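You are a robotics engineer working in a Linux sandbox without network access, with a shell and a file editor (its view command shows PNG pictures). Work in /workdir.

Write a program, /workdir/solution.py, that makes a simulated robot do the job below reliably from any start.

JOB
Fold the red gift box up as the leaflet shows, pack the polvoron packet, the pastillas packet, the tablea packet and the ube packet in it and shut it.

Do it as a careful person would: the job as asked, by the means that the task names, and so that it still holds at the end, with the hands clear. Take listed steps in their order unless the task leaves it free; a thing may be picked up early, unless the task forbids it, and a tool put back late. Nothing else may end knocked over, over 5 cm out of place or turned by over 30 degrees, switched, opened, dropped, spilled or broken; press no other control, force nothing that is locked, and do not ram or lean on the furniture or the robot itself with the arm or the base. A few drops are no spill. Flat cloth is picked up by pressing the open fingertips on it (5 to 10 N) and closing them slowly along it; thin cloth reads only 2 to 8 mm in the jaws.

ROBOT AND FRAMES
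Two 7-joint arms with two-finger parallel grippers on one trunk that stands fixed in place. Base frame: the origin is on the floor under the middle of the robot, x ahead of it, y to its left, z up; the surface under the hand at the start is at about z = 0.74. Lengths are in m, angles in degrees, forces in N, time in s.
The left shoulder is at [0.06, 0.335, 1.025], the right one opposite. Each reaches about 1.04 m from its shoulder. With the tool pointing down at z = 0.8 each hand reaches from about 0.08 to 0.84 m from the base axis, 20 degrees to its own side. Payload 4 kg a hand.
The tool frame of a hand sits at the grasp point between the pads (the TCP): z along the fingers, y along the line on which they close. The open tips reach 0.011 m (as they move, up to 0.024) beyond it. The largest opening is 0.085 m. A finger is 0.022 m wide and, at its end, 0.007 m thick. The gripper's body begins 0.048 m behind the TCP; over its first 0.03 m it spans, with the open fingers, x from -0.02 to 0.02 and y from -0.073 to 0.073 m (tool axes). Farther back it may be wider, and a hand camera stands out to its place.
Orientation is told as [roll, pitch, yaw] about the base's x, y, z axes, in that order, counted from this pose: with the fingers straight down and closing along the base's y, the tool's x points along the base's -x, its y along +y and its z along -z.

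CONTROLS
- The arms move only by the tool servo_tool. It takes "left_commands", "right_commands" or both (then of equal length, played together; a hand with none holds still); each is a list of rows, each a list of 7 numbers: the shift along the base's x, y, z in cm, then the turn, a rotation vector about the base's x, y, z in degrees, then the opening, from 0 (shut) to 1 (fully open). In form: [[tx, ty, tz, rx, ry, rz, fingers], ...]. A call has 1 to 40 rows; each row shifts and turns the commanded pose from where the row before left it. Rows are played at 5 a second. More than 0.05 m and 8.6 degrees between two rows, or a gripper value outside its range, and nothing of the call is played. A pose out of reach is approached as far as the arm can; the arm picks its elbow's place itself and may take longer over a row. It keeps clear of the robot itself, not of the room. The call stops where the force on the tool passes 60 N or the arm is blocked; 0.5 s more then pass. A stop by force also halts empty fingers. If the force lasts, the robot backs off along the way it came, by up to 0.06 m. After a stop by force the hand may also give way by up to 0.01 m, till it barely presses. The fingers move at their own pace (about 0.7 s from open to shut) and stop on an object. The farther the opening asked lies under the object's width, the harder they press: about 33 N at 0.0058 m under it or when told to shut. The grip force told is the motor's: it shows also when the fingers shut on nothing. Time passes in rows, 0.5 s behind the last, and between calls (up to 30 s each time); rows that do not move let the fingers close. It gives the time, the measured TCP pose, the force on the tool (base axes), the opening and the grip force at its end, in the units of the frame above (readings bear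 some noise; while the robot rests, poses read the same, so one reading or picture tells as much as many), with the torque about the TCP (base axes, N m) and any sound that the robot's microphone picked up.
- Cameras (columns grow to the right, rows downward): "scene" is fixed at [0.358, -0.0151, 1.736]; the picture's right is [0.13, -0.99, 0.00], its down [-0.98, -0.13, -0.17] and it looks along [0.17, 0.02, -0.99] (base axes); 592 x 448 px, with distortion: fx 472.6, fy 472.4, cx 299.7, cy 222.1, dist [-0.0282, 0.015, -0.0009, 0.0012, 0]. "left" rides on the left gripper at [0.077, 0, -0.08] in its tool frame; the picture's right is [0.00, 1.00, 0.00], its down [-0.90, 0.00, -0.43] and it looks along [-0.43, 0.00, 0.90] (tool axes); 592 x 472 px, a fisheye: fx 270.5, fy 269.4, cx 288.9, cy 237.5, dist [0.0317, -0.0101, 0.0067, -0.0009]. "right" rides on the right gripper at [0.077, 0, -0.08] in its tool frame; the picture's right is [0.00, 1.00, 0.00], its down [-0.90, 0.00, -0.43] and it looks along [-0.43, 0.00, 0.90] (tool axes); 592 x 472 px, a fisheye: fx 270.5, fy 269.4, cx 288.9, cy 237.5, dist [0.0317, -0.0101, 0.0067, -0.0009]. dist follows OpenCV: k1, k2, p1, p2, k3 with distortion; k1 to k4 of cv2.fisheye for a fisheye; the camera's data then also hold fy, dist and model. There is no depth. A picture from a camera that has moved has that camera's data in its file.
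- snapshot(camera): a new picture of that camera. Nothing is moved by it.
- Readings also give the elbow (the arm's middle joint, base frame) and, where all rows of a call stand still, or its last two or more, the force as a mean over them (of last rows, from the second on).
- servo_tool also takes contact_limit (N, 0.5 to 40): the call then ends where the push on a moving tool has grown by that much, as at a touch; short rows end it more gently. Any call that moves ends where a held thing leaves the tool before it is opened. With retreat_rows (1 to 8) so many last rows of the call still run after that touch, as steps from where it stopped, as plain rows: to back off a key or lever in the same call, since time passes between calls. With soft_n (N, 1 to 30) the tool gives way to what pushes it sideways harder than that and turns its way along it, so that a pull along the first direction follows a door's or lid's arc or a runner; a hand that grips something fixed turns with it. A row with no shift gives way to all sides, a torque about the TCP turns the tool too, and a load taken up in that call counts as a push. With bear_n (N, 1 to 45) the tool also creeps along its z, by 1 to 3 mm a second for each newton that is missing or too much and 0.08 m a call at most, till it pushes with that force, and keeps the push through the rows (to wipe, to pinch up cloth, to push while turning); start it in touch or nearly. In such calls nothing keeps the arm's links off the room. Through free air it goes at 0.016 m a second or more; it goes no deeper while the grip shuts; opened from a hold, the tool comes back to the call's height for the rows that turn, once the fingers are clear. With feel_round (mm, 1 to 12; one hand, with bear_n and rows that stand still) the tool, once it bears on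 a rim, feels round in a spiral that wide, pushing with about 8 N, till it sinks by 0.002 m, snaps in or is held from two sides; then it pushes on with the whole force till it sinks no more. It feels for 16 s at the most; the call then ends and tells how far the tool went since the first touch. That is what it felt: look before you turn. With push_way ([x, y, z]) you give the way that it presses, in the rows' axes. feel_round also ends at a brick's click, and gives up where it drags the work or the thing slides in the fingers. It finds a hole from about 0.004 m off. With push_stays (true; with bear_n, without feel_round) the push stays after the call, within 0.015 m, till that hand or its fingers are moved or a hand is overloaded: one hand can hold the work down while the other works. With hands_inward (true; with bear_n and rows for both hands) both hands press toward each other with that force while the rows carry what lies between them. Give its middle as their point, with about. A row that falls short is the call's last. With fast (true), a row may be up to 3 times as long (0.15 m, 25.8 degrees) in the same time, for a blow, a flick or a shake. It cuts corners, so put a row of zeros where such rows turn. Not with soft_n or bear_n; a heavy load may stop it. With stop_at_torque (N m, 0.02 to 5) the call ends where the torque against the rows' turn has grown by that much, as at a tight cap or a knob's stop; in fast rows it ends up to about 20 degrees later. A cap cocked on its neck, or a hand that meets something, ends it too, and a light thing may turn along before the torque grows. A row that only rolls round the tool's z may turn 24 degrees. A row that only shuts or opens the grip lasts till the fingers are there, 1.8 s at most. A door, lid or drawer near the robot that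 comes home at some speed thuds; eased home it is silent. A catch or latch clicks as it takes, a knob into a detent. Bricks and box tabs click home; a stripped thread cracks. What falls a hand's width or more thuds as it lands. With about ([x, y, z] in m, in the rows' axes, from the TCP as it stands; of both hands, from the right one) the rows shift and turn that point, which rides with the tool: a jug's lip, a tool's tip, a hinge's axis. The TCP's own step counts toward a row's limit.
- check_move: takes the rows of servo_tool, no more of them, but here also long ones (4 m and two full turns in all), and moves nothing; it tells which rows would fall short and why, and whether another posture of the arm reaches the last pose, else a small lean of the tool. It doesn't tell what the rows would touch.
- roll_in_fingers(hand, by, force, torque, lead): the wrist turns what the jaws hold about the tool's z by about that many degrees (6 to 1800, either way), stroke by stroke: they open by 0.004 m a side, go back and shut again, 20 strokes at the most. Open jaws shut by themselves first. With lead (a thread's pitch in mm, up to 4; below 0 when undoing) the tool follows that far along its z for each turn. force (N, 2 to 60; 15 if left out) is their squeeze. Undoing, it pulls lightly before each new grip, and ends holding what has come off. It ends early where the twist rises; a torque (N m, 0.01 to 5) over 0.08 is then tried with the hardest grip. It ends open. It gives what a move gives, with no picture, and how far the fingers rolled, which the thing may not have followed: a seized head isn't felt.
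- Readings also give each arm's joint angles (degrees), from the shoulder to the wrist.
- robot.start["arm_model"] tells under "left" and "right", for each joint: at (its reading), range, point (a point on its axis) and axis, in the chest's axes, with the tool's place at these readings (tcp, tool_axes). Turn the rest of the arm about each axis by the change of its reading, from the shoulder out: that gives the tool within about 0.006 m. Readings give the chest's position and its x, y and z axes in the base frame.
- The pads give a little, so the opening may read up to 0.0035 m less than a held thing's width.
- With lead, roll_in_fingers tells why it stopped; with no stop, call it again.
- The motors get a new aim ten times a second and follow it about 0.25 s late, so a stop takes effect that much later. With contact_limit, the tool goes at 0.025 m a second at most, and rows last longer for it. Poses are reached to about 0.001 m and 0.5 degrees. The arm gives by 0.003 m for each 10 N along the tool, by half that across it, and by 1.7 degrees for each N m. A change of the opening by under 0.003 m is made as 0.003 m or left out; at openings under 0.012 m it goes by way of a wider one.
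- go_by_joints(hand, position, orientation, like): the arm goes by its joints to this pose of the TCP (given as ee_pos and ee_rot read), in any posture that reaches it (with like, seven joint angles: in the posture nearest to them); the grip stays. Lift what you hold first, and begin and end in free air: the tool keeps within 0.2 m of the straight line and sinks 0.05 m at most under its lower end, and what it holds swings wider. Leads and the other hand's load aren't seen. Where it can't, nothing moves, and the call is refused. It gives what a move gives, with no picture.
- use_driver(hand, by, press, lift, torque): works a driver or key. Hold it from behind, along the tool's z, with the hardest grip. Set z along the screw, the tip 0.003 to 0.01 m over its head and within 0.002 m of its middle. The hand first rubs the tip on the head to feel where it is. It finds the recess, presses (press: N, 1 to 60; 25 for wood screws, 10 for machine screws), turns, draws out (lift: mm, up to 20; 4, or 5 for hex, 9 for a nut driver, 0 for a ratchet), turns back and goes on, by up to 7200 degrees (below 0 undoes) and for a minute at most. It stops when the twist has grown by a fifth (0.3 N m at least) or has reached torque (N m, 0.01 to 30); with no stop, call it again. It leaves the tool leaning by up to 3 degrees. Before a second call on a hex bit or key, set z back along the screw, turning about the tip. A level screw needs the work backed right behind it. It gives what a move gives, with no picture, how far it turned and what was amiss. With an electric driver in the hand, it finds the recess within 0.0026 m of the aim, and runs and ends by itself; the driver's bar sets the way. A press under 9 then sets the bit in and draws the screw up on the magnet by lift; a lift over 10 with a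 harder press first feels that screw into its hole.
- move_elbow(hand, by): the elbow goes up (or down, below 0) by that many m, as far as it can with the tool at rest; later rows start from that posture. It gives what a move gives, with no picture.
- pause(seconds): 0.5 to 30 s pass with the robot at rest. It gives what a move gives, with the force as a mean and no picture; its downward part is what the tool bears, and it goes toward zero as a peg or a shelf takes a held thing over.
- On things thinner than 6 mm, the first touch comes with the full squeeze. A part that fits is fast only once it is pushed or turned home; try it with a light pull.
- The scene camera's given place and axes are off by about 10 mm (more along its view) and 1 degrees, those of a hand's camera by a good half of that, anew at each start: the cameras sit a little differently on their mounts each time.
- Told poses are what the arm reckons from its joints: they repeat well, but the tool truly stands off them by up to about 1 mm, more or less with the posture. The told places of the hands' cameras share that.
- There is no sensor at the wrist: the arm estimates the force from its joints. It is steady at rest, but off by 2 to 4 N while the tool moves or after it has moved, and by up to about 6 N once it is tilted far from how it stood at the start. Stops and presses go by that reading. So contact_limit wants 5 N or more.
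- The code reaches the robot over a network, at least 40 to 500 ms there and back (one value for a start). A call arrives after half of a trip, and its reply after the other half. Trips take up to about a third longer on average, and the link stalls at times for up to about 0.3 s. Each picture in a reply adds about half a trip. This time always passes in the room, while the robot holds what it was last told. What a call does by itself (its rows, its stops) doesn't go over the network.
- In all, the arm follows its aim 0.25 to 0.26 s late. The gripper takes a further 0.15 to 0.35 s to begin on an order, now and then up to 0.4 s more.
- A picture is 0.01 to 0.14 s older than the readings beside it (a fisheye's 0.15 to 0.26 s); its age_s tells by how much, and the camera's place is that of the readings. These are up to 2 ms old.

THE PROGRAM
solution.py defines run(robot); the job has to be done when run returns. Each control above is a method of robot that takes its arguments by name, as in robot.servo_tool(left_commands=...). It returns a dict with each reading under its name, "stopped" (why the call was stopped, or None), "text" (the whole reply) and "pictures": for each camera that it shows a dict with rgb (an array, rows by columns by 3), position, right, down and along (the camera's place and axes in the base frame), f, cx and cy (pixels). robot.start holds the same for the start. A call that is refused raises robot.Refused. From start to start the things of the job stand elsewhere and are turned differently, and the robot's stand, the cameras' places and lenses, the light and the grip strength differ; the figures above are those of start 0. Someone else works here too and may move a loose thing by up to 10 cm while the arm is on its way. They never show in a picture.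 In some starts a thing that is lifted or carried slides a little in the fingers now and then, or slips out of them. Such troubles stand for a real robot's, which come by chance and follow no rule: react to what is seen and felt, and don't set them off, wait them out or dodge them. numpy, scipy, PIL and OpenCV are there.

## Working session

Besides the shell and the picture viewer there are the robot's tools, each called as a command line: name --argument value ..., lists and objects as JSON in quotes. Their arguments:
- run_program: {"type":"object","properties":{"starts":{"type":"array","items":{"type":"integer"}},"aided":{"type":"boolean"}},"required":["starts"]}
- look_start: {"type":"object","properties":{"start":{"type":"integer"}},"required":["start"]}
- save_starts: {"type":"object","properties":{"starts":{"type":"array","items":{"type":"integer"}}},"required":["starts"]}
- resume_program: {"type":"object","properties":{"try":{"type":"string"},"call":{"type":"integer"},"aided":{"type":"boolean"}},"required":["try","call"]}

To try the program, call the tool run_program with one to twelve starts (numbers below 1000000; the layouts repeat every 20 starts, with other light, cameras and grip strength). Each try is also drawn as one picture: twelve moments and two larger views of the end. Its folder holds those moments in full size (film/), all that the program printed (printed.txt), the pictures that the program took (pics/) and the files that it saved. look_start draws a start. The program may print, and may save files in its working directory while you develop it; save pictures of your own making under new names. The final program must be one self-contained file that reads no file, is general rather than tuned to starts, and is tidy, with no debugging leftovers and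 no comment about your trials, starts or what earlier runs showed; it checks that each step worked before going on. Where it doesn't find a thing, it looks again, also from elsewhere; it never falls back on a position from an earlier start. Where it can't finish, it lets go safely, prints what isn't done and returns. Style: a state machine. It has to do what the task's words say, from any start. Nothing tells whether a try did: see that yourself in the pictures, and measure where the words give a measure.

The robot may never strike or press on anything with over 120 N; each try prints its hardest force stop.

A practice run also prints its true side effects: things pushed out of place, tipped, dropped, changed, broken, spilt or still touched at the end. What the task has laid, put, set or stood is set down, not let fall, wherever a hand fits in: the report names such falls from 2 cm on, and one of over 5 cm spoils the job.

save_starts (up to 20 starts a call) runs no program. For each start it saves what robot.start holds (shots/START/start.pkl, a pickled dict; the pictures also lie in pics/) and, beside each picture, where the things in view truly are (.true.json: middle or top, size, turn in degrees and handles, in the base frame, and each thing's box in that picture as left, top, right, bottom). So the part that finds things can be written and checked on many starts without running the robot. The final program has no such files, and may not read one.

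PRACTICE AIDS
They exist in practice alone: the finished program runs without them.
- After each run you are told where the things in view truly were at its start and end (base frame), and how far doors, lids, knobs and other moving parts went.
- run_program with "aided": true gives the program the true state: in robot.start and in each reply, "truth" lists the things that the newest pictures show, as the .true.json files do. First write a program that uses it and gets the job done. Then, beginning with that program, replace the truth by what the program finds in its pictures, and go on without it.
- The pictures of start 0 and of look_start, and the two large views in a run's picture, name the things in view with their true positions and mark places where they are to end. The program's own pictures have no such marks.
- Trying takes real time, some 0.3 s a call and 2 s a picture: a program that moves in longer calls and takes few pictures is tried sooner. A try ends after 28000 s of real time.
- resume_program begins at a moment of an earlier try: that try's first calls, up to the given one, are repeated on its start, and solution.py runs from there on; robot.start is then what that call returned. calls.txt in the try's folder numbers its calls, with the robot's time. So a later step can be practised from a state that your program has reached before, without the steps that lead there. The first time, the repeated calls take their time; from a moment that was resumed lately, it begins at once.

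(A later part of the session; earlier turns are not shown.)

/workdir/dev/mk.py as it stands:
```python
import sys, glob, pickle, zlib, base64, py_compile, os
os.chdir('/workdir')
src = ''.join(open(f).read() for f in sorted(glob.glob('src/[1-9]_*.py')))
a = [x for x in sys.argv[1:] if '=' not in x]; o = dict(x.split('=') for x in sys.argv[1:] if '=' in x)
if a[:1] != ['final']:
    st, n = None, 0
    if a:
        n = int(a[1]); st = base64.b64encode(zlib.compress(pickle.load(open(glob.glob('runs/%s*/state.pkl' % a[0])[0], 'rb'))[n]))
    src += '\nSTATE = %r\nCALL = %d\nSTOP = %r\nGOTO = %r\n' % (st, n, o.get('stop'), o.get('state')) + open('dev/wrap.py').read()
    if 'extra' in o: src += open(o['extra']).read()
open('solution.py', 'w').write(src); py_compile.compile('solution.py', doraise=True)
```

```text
truly, at the end (base frame, m): red gift box middle [0.489, -0.008, 0.741], turned -92.0 degrees; red gift box left wall top middle [0.492, 0.082, 0.805], turned to 89.6 degrees (shut 90.0, open 0.0); red gift box right wall top middle [0.487, -0.098, 0.805], turned to 87.8 degrees (shut 90.0, open 0.0); red gift box left outer wall middle [0.492, 0.086, 0.773], turned to 89.6 degrees (shut 90.0, open 0.0); red gift box right outer wall middle [0.486, -0.101, 0.773], turned to 89.6 degrees (shut 90.0, open 0.0); red gift box left lid wing middle [0.492, 0.073, 0.779], turned to 91.8 degrees (shut 90.0, open 0.0); red gift box right lid wing middle [0.488, -0.089, 0.779], turned to 91.2 degrees (shut 90.0, open 0.0); red gift box left inner wall middle [0.492, 0.078, 0.774], turned to 89.7 degrees (shut 90.0, open 0.0); red gift box right inner wall middle [0.487, -0.094, 0.774], turned to 91.5 degrees (shut 90.0, open 0.0); red gift box lid middle [0.49, -0.008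, 0.802], turned to 91.3 degrees (shut 90.0, open 0.0); red gift box tuck flap middle [0.433, -0.006, 0.772], turned to 88.3 degrees (shut 90.0, open 0.0); red gift box front wall middle [0.43, -0.006, 0.773], turned to 89.4 degrees (shut 90.0, open 0.0); red gift box back wall middle [0.548, -0.01, 0.773], turned to 91.0 degrees (shut 90.0, open 0.0)
truly, parts that move: red gift box right wall top turns from 90 (shut) to 0 (open) degrees: 0 at the start, 0 to 98.7 on the way, 87.8 at the end; red gift box right inner wall turns from 90 (shut) to 0 (open) degrees: 0 at the start, 0 to 110.1 on the way, 91.5 at the end; red gift box right front ear turns from 90 (shut) to 0 (open) degrees: -0 at the start, -0 to 163.7 on the way, 89.5 at the end; red gift box right outer wall turns from 90 (shut) to 0 (open) degrees: -0 at the start, -0 to 90.4 on the way, 89.6 at the end; red gift box right back ear turns from 90 (shut) to 0 (open) degrees: 0 at the start, -32.4 to 154.8 on the way, 89.5 at the end; red gift box front wall turns from 90 (shut) to 0 (open) degrees: 0 at the start, 0 to 128.7 on the way, 89.4 at the end; red gift box left back ear turns from 90 (shut) to 0 (open) degrees: 0 at the start, -12.2 to 158.5 on the way, 89.5 at the end; red gift box left wall top turns from 90 (shut) to 0 (open) degrees: 0 at the start, 0 to 98.6 on the way, 89.6 at the end
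The box is folded, packed and shut.

start 116: the program ran to its end; ended at 872 s after 380 calls; force stops 0; side effects: none; picture: runs/093_start116/film.png
truly, at the start (base frame, m): red gift box middle [0.342, 0.099, 0.741], turned -111.0 degrees; polvoron packet middle [0.375, 0.387, 0.751], turned -98.0 degrees; red gift box inside top [0.346, 0.098, 0.743], turned -111.0 degrees; pastillas packet middle [0.5, 0.387, 0.75], turned -115.0 degrees; tablea packet middle [0.37, -0.21, 0.752], turned -79.0 degrees; ube packet middle [0.496, -0.181, 0.749], turned -76.0 degrees; red gift box left inner wall middle [0.41, 0.281, 0.741], turned to 0.0 degrees (shut 90.0, open 0.0); red gift box right lid wing middle [0.474, -0.063, 0.741], turned to 0.0 degrees (shut 90.0, open 0.0); red gift box left wall top middle [0.398, 0.249, 0.741], turned to 0.0 degrees (shut 90.0, open 0.0); red gift box tuck flap middle [0.59, 0.006, 0.741], turned to -0.0 degrees (shut 90.0, open 0.0); red gift box left outer wall middle [0.386, 0.216, 0.741], turned to -0.0 degrees (shut 90.0, open 0.0); red gift box lid middle [0.51, 0.036, 0.741], turned to -0.0 degrees (shut 90.0, open 0.0); red gift box left back ear middle [0.466, 0.177, 0.741], turned to 0.0 degrees (shut 90.0, open 0.0); red gift box right back ear middle [0.385, -0.041, 0.741], turned to 0.0 degrees (shut 90.0, open 0.0); red gift box left front ear middle [0.299, 0.239, 0.741], turned to -0.0 degrees (shut 90.0, open 0.0); red gift box back wall middle [0.427, 0.067, 0.741], turned to -0.0 degrees (shut 90.0, open 0.0)
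truly, at the end (base frame, m): red gift box middle [0.478, -0.005, 0.741], turned -90.0 degrees; red gift box right wall top middle [0.478, -0.096, 0.804], turned to 91.0 degrees (shut 90.0, open 0.0); red gift box left wall top middle [0.478, 0.085, 0.805], turned to 87.7 degrees (shut 90.0, open 0.0); red gift box right outer wall middle [0.478, -0.099, 0.773], turned to 89.6 degrees (shut 90.0, open 0.0); red gift box left outer wall middle [0.478, 0.088, 0.773], turned to 89.6 degrees (shut 90.0, open 0.0); red gift box right lid wing middle [0.479, -0.086, 0.779], turned to 93.0 degrees (shut 90.0, open 0.0); red gift box left lid wing middle [0.479, 0.075, 0.779], turned to 92.7 degrees (shut 90.0, open 0.0); red gift box left inner wall middle [0.478, 0.081, 0.774], turned to 91.6 degrees (shut 90.0, open 0.0); red gift box right inner wall middle [0.478, -0.092, 0.773], turned to 88.4 degrees (shut 90.0, open 0.0); red gift box lid middle [0.479, -0.005, 0.802], turned to 91.1 degrees (shut 90.0, open 0.0); red gift box back wall middle [0.537, -0.005, 0.773], turned to 91.2 degrees (shut 90.0, open 0.0); red gift box front wall middle [0.419, -0.005, 0.773], turned to 89.2 degrees (shut 90.0, open 0.0); box leaflet middle [0.772, 0.057, 0.873], turned -97.0 degrees
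truly, parts that move: red gift box left inner wall turns from 90 (shut) to 0 (open) degrees: 0 at the start, -0.1 to 110 on the way, 91.6 at the end; red gift box right lid wing turns from 90 (shut) to 0 (open) degrees: 0 at the start, -1.6 to 172 on the way, 93 at the end; red gift box left wall top turns from 90 (shut) to 0 (open) degrees: 0 at the start, -0.1 to 98.2 on the way, 87.7 at the end; red gift box tuck flap turns from 90 (shut) to 0 (open) degrees: -0 at the start, -23.1 to 118.3 on the way, 88.5 at the end; red gift box left outer wall turns from 90 (shut) to 0 (open) degrees: -0 at the start, -0 to 90.4 on the way, 89.6 at the end; red gift box lid turns from 90 (shut) to 0 (open) degrees: -0 at the start, -43.8 to 91.1 on the way, 91.1 at the end; red gift box left back ear turns from 90 (shut) to 0 (open) degrees: 0 at the start, -32.2 to 159.9 on the way, 89.5 at the end; red gift box right back ear turns from 90 (shut) to 0 (open) degrees: 0 at the start, -13.7 to 159.4 on the way, 89.5 at the end
The box is folded, packed and shut.

start 117: the program ran to its end; ended at 811 s after 343 calls; force stops 0; side effects: none; picture: runs/093_start117/film.png
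truly, at the start (base frame, m): red gift box middle [0.359, 0.045, 0.741], turned -113.0 degrees; polvoron packet middle [0.333, 0.332, 0.751], turned -94.0 degrees; red gift box inside top [0.362, 0.044, 0.743], turned -113.0 degrees; pastillas packet middle [0.478, 0.338, 0.75], turned -81.0 degrees; tablea packet middle [0.352, -0.267, 0.752], turned -83.0 degrees; ube packet middle [0.51, -0.28, 0.749], turned -107.0 degrees; red gift box left inner wall middle [0.435, 0.224, 0.741], turned to 0.0 degrees (shut 90.0, open 0.0); red gift box left wall top middle [0.422, 0.192, 0.741], turned to 0.0 degrees (shut 90.0, open 0.0); red gift box right lid wing middle [0.483, -0.122, 0.741], turned to 0.0 degrees (shut 90.0, open 0.0); red gift box right back ear middle [0.395, -0.097, 0.741], turned to 0.0 degrees (shut 90.0, open 0.0); red gift box left outer wall middle [0.408, 0.16, 0.741], turned to -0.0 degrees (shut 90.0, open 0.0); red gift box left back ear middle [0.486, 0.117, 0.741], turned to 0.0 degrees (shut 90.0, open 0.0); red gift box lid middle [0.524, -0.025, 0.741], turned to -0.0 degrees (shut 90.0, open 0.0); red gift box back wall middle [0.442, 0.01, 0.741], turned to -0.0 degrees (shut 90.0, open 0.0); red gift box right outer wall middle [0.31, -0.07, 0.741], turned to -0.0 degrees (shut 90.0, open 0.0); red gift box right wall top middle [0.296, -0.102, 0.741], turned to 0.0 degrees (shut 90.0, open 0.0)
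truly, at the end (base frame, m): red gift box right wall top middle [0.489, -0.084, 0.805], turned to 88.0 degrees (shut 90.0, open 0.0); red gift box left wall top middle [0.487, 0.097, 0.805], turned to 88.5 degrees (shut 90.0, open 0.0); red gift box right outer wall middle [0.489, -0.087, 0.773], turned to 89.6 degrees (shut 90.0, open 0.0); red gift box left outer wall middle [0.487, 0.1, 0.773], turned to 89.6 degrees (shut 90.0, open 0.0); red gift box right lid wing middle [0.49, -0.075, 0.779], turned to 91.1 degrees (shut 90.0, open 0.0); red gift box right inner wall middle [0.489, -0.08, 0.774], turned to 91.4 degrees (shut 90.0, open 0.0); red gift box left lid wing middle [0.487, 0.088, 0.779], turned to 92.7 degrees (shut 90.0, open 0.0); red gift box left inner wall middle [0.487, 0.093, 0.774], turned to 90.9 degrees (shut 90.0, open 0.0); red gift box lid middle [0.488, 0.007, 0.802], turned to 91.2 degrees (shut 90.0, open 0.0); red gift box front wall middle [0.428, 0.006, 0.773], turned to 89.3 degrees (shut 90.0, open 0.0); red gift box back wall middle [0.546, 0.007, 0.773], turned to 91.1 degrees (shut 90.0, open 0.0); box leaflet middle [0.778, 0.024, 0.873], turned -93.0 degrees
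truly, parts that move: red gift box left inner wall turns from 90 (shut) to 0 (open) degrees: 0 at the start, -0.1 to 109.2 on the way, 90.9 at the end; red gift box left wall top turns from 90 (shut) to 0 (open) degrees: 0 at the start, -0.1 to 98.5 on the way, 88.5 at the end; red gift box right lid wing turns from 90 (shut) to 0 (open) degrees: 0 at the start, -1 to 172 on the way, 91.1 at the end; red gift box right back ear turns from 90 (shut) to 0 (open) degrees: 0 at the start, -7 to 163.4 on the way, 89.5 at the end; red gift box left outer wall turns from 90 (shut) to 0 (open) degrees: -0 at the start, -0 to 90.4 on the way, 89.6 at the end; red gift box left back ear turns from 90 (shut) to 0 (open) degrees: 0 at the start, -29.7 to 159.3 on the way, 89.5 at the end; red gift box lid turns from 90 (shut) to 0 (open) degrees: -0 at the start, -36.4 to 91.2 on the way, 91.2 at the end; red gift box back wall turns from 90 (shut) to 0 (open) degrees: -0 at the start, -0.5 to 144.3 on the way, 91.1 at the end
pack: the packet is not in the fingers
The box is folded, packed and shut.

start 118: the program ran to its end; ended at 845 s after 380 calls; force stops 0; side effects: none; picture: runs/093_start118/film.png
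truly, at the start (base frame, m): red gift box middle [0.387, -0.063, 0.741], turned -60.0 degrees; polvoron packet middle [0.357, 0.241, 0.751], turned -90.0 degrees; red gift box inside top [0.39, -0.061, 0.743], turned -60.0 degrees; pastillas packet middle [0.48, 0.241, 0.75], turned -119.0 degrees; tablea packet middle [0.347, -0.374, 0.752], turned -112.0 degrees; ube packet middle [0.475, -0.356, 0.749], turned -102.0 degrees; red gift box left lid wing middle [0.491, 0.117, 0.741], turned to 0.0 degrees (shut 90.0, open 0.0); red gift box left back ear middle [0.406, 0.082, 0.741], turned to 0.0 degrees (shut 90.0, open 0.0); red gift box right inner wall middle [0.483, -0.232, 0.741], turned to 0.0 degrees (shut 90.0, open 0.0); red gift box right wall top middle [0.466, -0.202, 0.741], turned to 0.0 degrees (shut 90.0, open 0.0); red gift box lid middle [0.542, 0.026, 0.741], turned to -0.0 degrees (shut 90.0, open 0.0); red gift box back wall middle [0.465, -0.018, 0.741], turned to -0.0 degrees (shut 90.0, open 0.0); red gift box left outer wall middle [0.325, 0.045, 0.741], turned to -0.0 degrees (shut 90.0, open 0.0); red gift box left wall top middle [0.307, 0.075, 0.741], turned to 0.0 degrees (shut 90.0, open 0.0); red gift box right outer wall middle [0.449, -0.172, 0.741], turned to -0.0 degrees (shut 90.0, open 0.0); red gift box left inner wall middle [0.29, 0.105, 0.741], turned to 0.0 degrees (shut 90.0, open 0.0)
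truly, at the end (base frame, m): red gift box right wall top middle [0.475, -0.094, 0.805], turned to 87.6 degrees (shut 90.0, open 0.0); red gift box left wall top middle [0.475, 0.087, 0.805], turned to 89.2 degrees (shut 90.0, open 0.0); red gift box right outer wall middle [0.475, -0.097, 0.773], turned to 89.6 degrees (shut 90.0, open 0.0); red gift box left outer wall middle [0.475, 0.09, 0.773], turned to 89.6 degrees (shut 90.0, open 0.0); red gift box right inner wall middle [0.475, -0.09, 0.774], turned to 91.7 degrees (shut 90.0, open 0.0); red gift box right lid wing middle [0.476, -0.084, 0.779], turned to 93.5 degrees (shut 90.0, open 0.0); red gift box left lid wing middle [0.476, 0.077, 0.779], turned to 94.0 degrees (shut 90.0, open 0.0); red gift box left inner wall middle [0.475, 0.083, 0.774], turned to 90.1 degrees (shut 90.0, open 0.0); red gift box lid middle [0.476, -0.003, 0.802], turned to 91.4 degrees (shut 90.0, open 0.0); red gift box back wall middle [0.534, -0.003, 0.773], turned to 90.9 degrees (shut 90.0, open 0.0); red gift box tuck flap middle [0.419, -0.004, 0.772], turned to 88.1 degrees (shut 90.0, open 0.0); red gift box front wall middle [0.416, -0.004, 0.773], turned to 89.5 degrees (shut 90.0, open 0.0); box leaflet middle [0.809, -0.041, 0.873], turned -90.0 degrees
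truly, parts that move: red gift box left lid wing turns from 90 (shut) to 0 (open) degrees: 0 at the start, -1.5 to 171.6 on the way, 94 at the end; red gift box left back ear turns from 90 (shut) to 0 (open) degrees: 0 at the start, -12.1 to 160.1 on the way, 89.5 at the end; red gift box right inner wall turns from 90 (shut) to 0 (open) degrees: 0 at the start, -0.1 to 109.8 on the way, 91.7 at the end; red gift box right wall top turns from 90 (shut) to 0 (open) degrees: 0 at the start, -0.1 to 95.4 on the way, 87.6 at the end; red gift box lid turns from 90 (shut) to 0 (open) degrees: -0 at the start, -43.5 to 91.5 on the way, 91.4 at the end; red gift box back wall turns from 90 (shut) to 0 (open) degrees: -0 at the start, -0.6 to 148 on the way, 90.9 at the end; red gift box left outer wall turns from 90 (shut) to 0 (open) degrees: -0 at the start, -0 to 90.4 on the way, 89.6 at the end; red gift box left wall top turns from 90 (shut) to 0 (open) degrees: 0 at the start, 0 to 99 on the way, 89.2 at the end
pack: the packet is not in the fingers
The box is folded, packed and shut.

start 119: the program ran to its end; ended at 792 s after 353 calls; force stops 0; side effects: none; picture: runs/093_start119/film.png
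truly, at the start (base frame, m): red gift box middle [0.44, -0.142, 0.741], turned -85.0 degrees; polvoron packet middle [0.464, 0.196, 0.751], turned -79.0 degrees; red gift box inside top [0.444, -0.142, 0.743], turned -85.0 degrees; pastillas packet middle [0.606, 0.178, 0.75], turned -76.0 degrees; tablea packet middle [0.473, -0.428, 0.752], turned -80.0 degrees; ube packet middle [0.608, -0.421, 0.749], turned -76.0 degrees; red gift box left inner wall middle [0.424, 0.051, 0.741], turned to 0.0 degrees (shut 90.0, open 0.0); red gift box left wall top middle [0.426, 0.017, 0.741], turned to 0.0 degrees (shut 90.0, open 0.0); red gift box left outer wall middle [0.429, -0.018, 0.741], turned to -0.0 degrees (shut 90.0, open 0.0); red gift box left back ear middle [0.519, -0.019, 0.741], turned to 0.0 degrees (shut 90.0, open 0.0); red gift box left front ear middle [0.341, -0.034, 0.741], turned to -0.0 degrees (shut 90.0, open 0.0); red gift box left lid wing middle [0.611, -0.022, 0.741], turned to 0.0 degrees (shut 90.0, open 0.0); red gift box back wall middle [0.531, -0.134, 0.741], turned to -0.0 degrees (shut 90.0, open 0.0); red gift box front wall middle [0.35, -0.15, 0.741], turned to 0.0 degrees (shut 90.0, open 0.0); red gift box lid middle [0.619, -0.127, 0.741], turned to -0.0 degrees (shut 90.0, open 0.0); red gift box right inner wall middle [0.457, -0.336, 0.741], turned to 0.0 degrees (shut 90.0, open 0.0)
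truly, at the end (base frame, m): red gift box left wall top middle [0.476, 0.086, 0.805], turned to 88.3 degrees (shut 90.0, open 0.0); red gift box right wall top middle [0.475, -0.094, 0.805], turned to 87.7 degrees (shut 90.0, open 0.0); red gift box left outer wall middle [0.476, 0.089, 0.773], turned to 89.6 degrees (shut 90.0, open 0.0); red gift box right outer wall middle [0.475, -0.098, 0.773], turned to 89.6 degrees (shut 90.0, open 0.0); red gift box left lid wing middle [0.477, 0.076, 0.779], turned to 93.2 degrees (shut 90.0, open 0.0); red gift box left inner wall middle [0.476, 0.082, 0.774], turned to 91.1 degrees (shut 90.0, open 0.0); red gift box right lid wing middle [0.475, -0.086, 0.779], turned to 91.7 degrees (shut 90.0, open 0.0); red gift box right inner wall middle [0.475, -0.091, 0.774], turned to 91.6 degrees (shut 90.0, open 0.0); red gift box lid middle [0.476, -0.004, 0.802], turned to 91.2 degrees (shut 90.0, open 0.0); red gift box back wall middle [0.534, -0.005, 0.773], turned to 91.1 degrees (shut 90.0, open 0.0); red gift box tuck flap middle [0.419, -0.004, 0.772], turned to 88.4 degrees (shut 90.0, open 0.0); red gift box front wall middle [0.416, -0.004, 0.773], turned to 89.3 degrees (shut 90.0, open 0.0); box leaflet middle [0.89, -0.094, 0.873], turned -79.0 degrees
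truly, parts that move: red gift box left inner wall turns from 90 (shut) to 0 (open) degrees: 0 at the start, 0 to 101 on the way, 91.1 at the end; red gift box left wall top turns from 90 (shut) to 0 (open) degrees: 0 at the start, 0 to 98.8 on the way, 88.3 at the end; red gift box left outer wall turns from 90 (shut) to 0 (open) degrees: -0 at the start, -0 to 90.4 on the way, 89.6 at the end; red gift box left back ear turns from 90 (shut) to 0 (open) degrees: 0 at the start, -10.3 to 159 on the way, 89.5 at the end; red gift box left front ear turns from 90 (shut) to 0 (open) degrees: -0 at the start, -0 to 166.3 on the way, 89.5 at the end; red gift box left lid wing turns from 90 (shut) to 0 (open) degrees: 0 at the start, -1.3 to 172 on the way, 93.2 at the end; red gift box back wall turns from 90 (shut) to 0 (open) degrees: -0 at the start, -0.6 to 146.6 on the way, 91.1 at the end; red gift box front wall turns from 90 (shut) to 0 (open) degrees: 0 at the start, 0 to 131.1 on the way, 89.3 at the end
The box is folded, packed and shut.
```

```bash
cd /workdir; cp solution.py dev/solution_093.py; python3 dev/inside.py 093; cp dev/a.png dev/inside93.png; python3 - <<'E'
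import glob,cv2,numpy as np
ims=[]
for d in sorted(glob.glob('/workdir/runs/09[23]_start*')):
    f=sorted(glob.glob(d+'/film/*.png'))[-1]; im=cv2.imread(f); im=cv2.resize(im,(296,224),interpolation=cv2.INTER_AREA); cv2.putText(im,d[-3:],(3,14),0,.5,(255,255,255),1); ims.append(im)
cv2.imwrite('/workdir/dev/ends.png',np.vstack([np.hstack(ims[i:i+5]) for i in range(0,20,5)]))
E
```

```text
(no output)
```

View /workdir/dev/inside93.png

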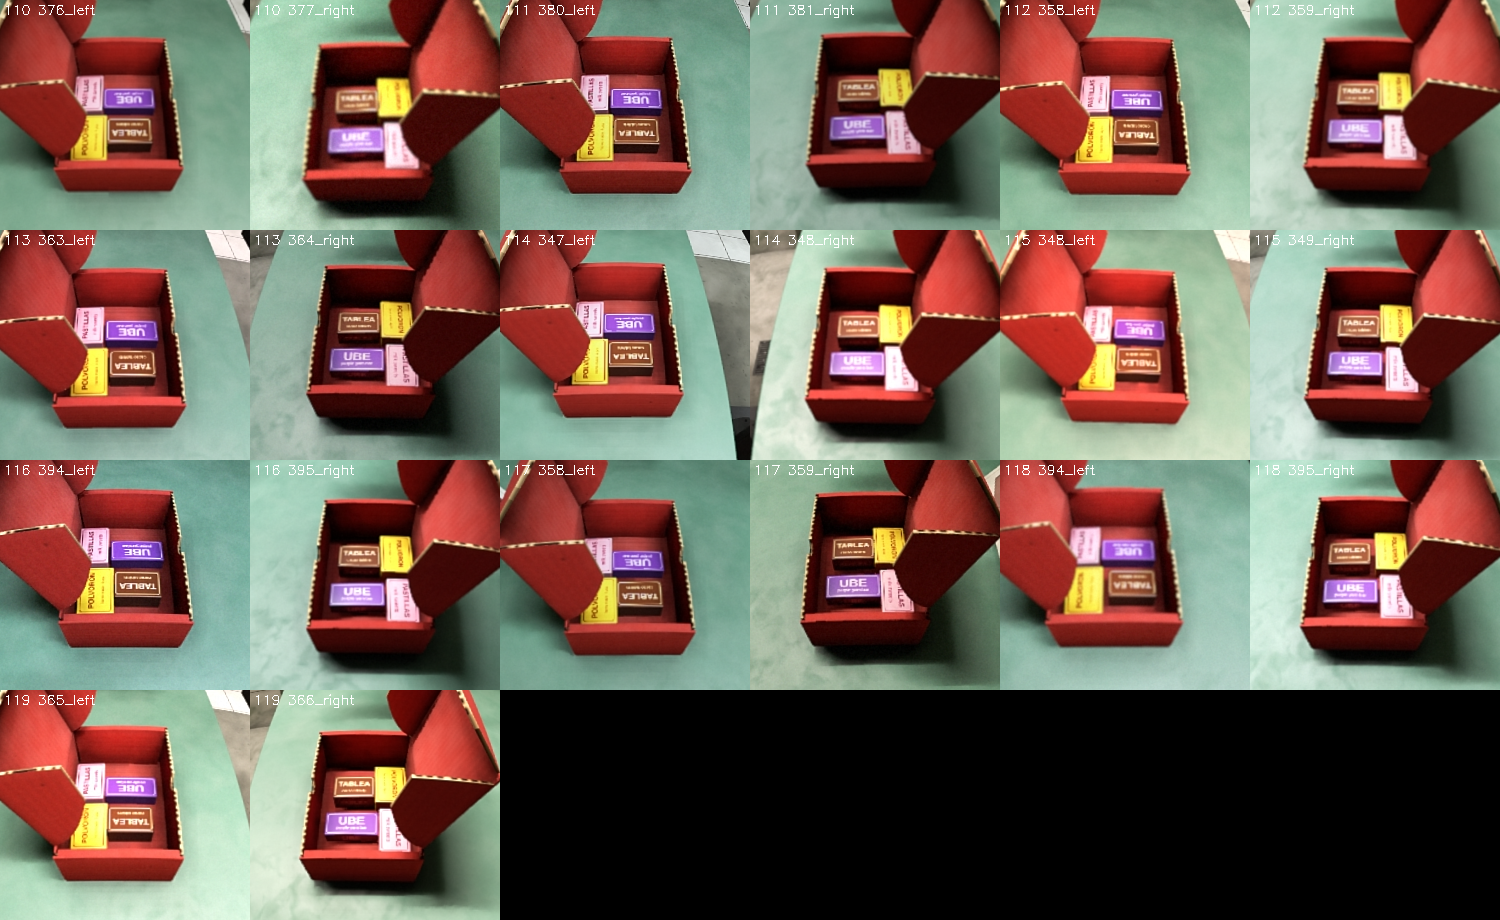

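View /workdir/dev/ends.png

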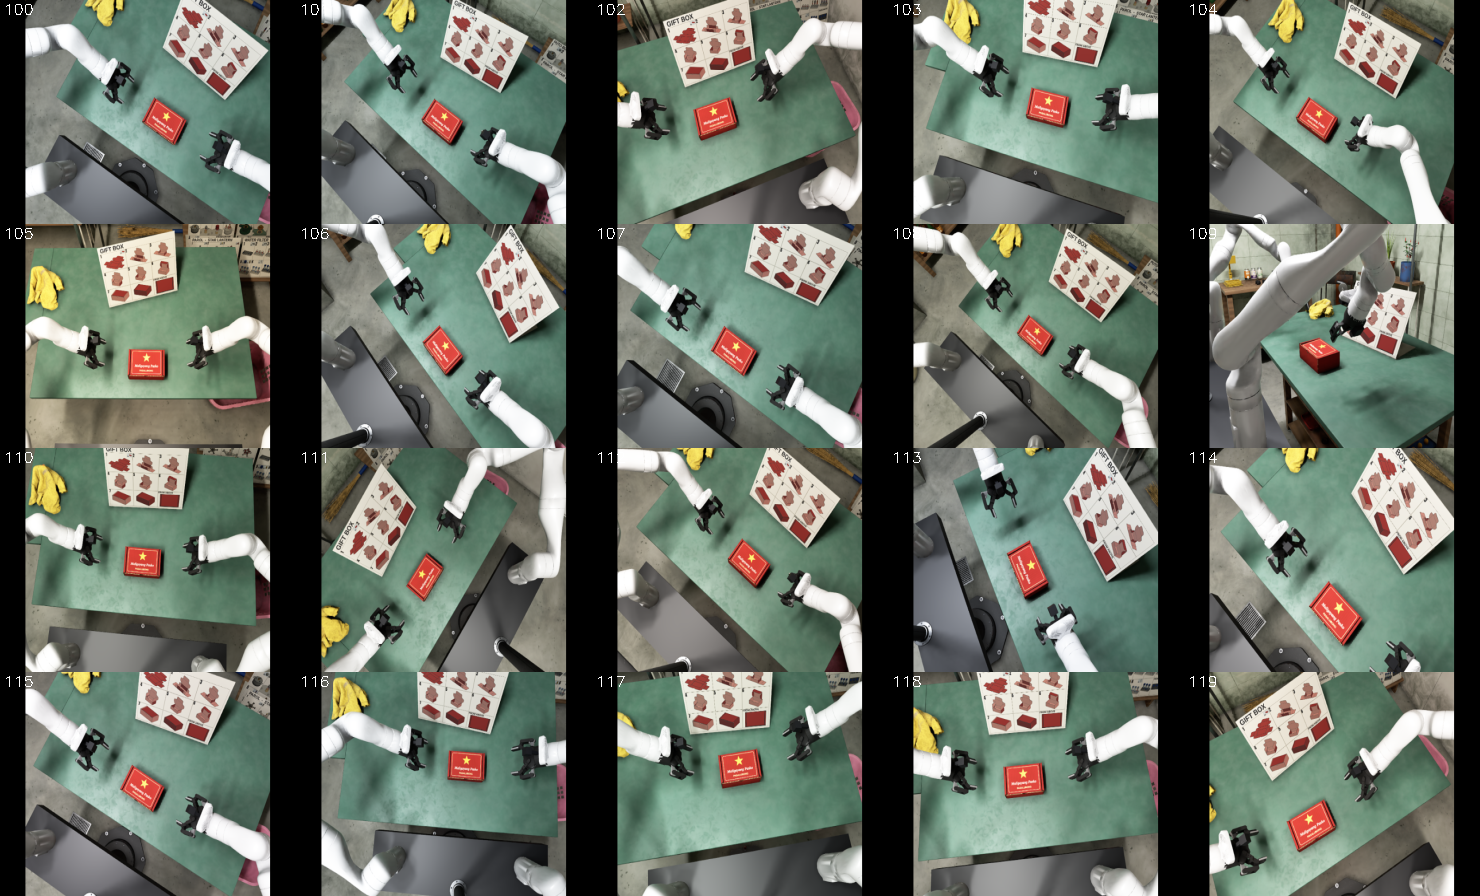

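```bash
cd /workdir; python3 dev/mk.py; echo built
```

```text
built
```

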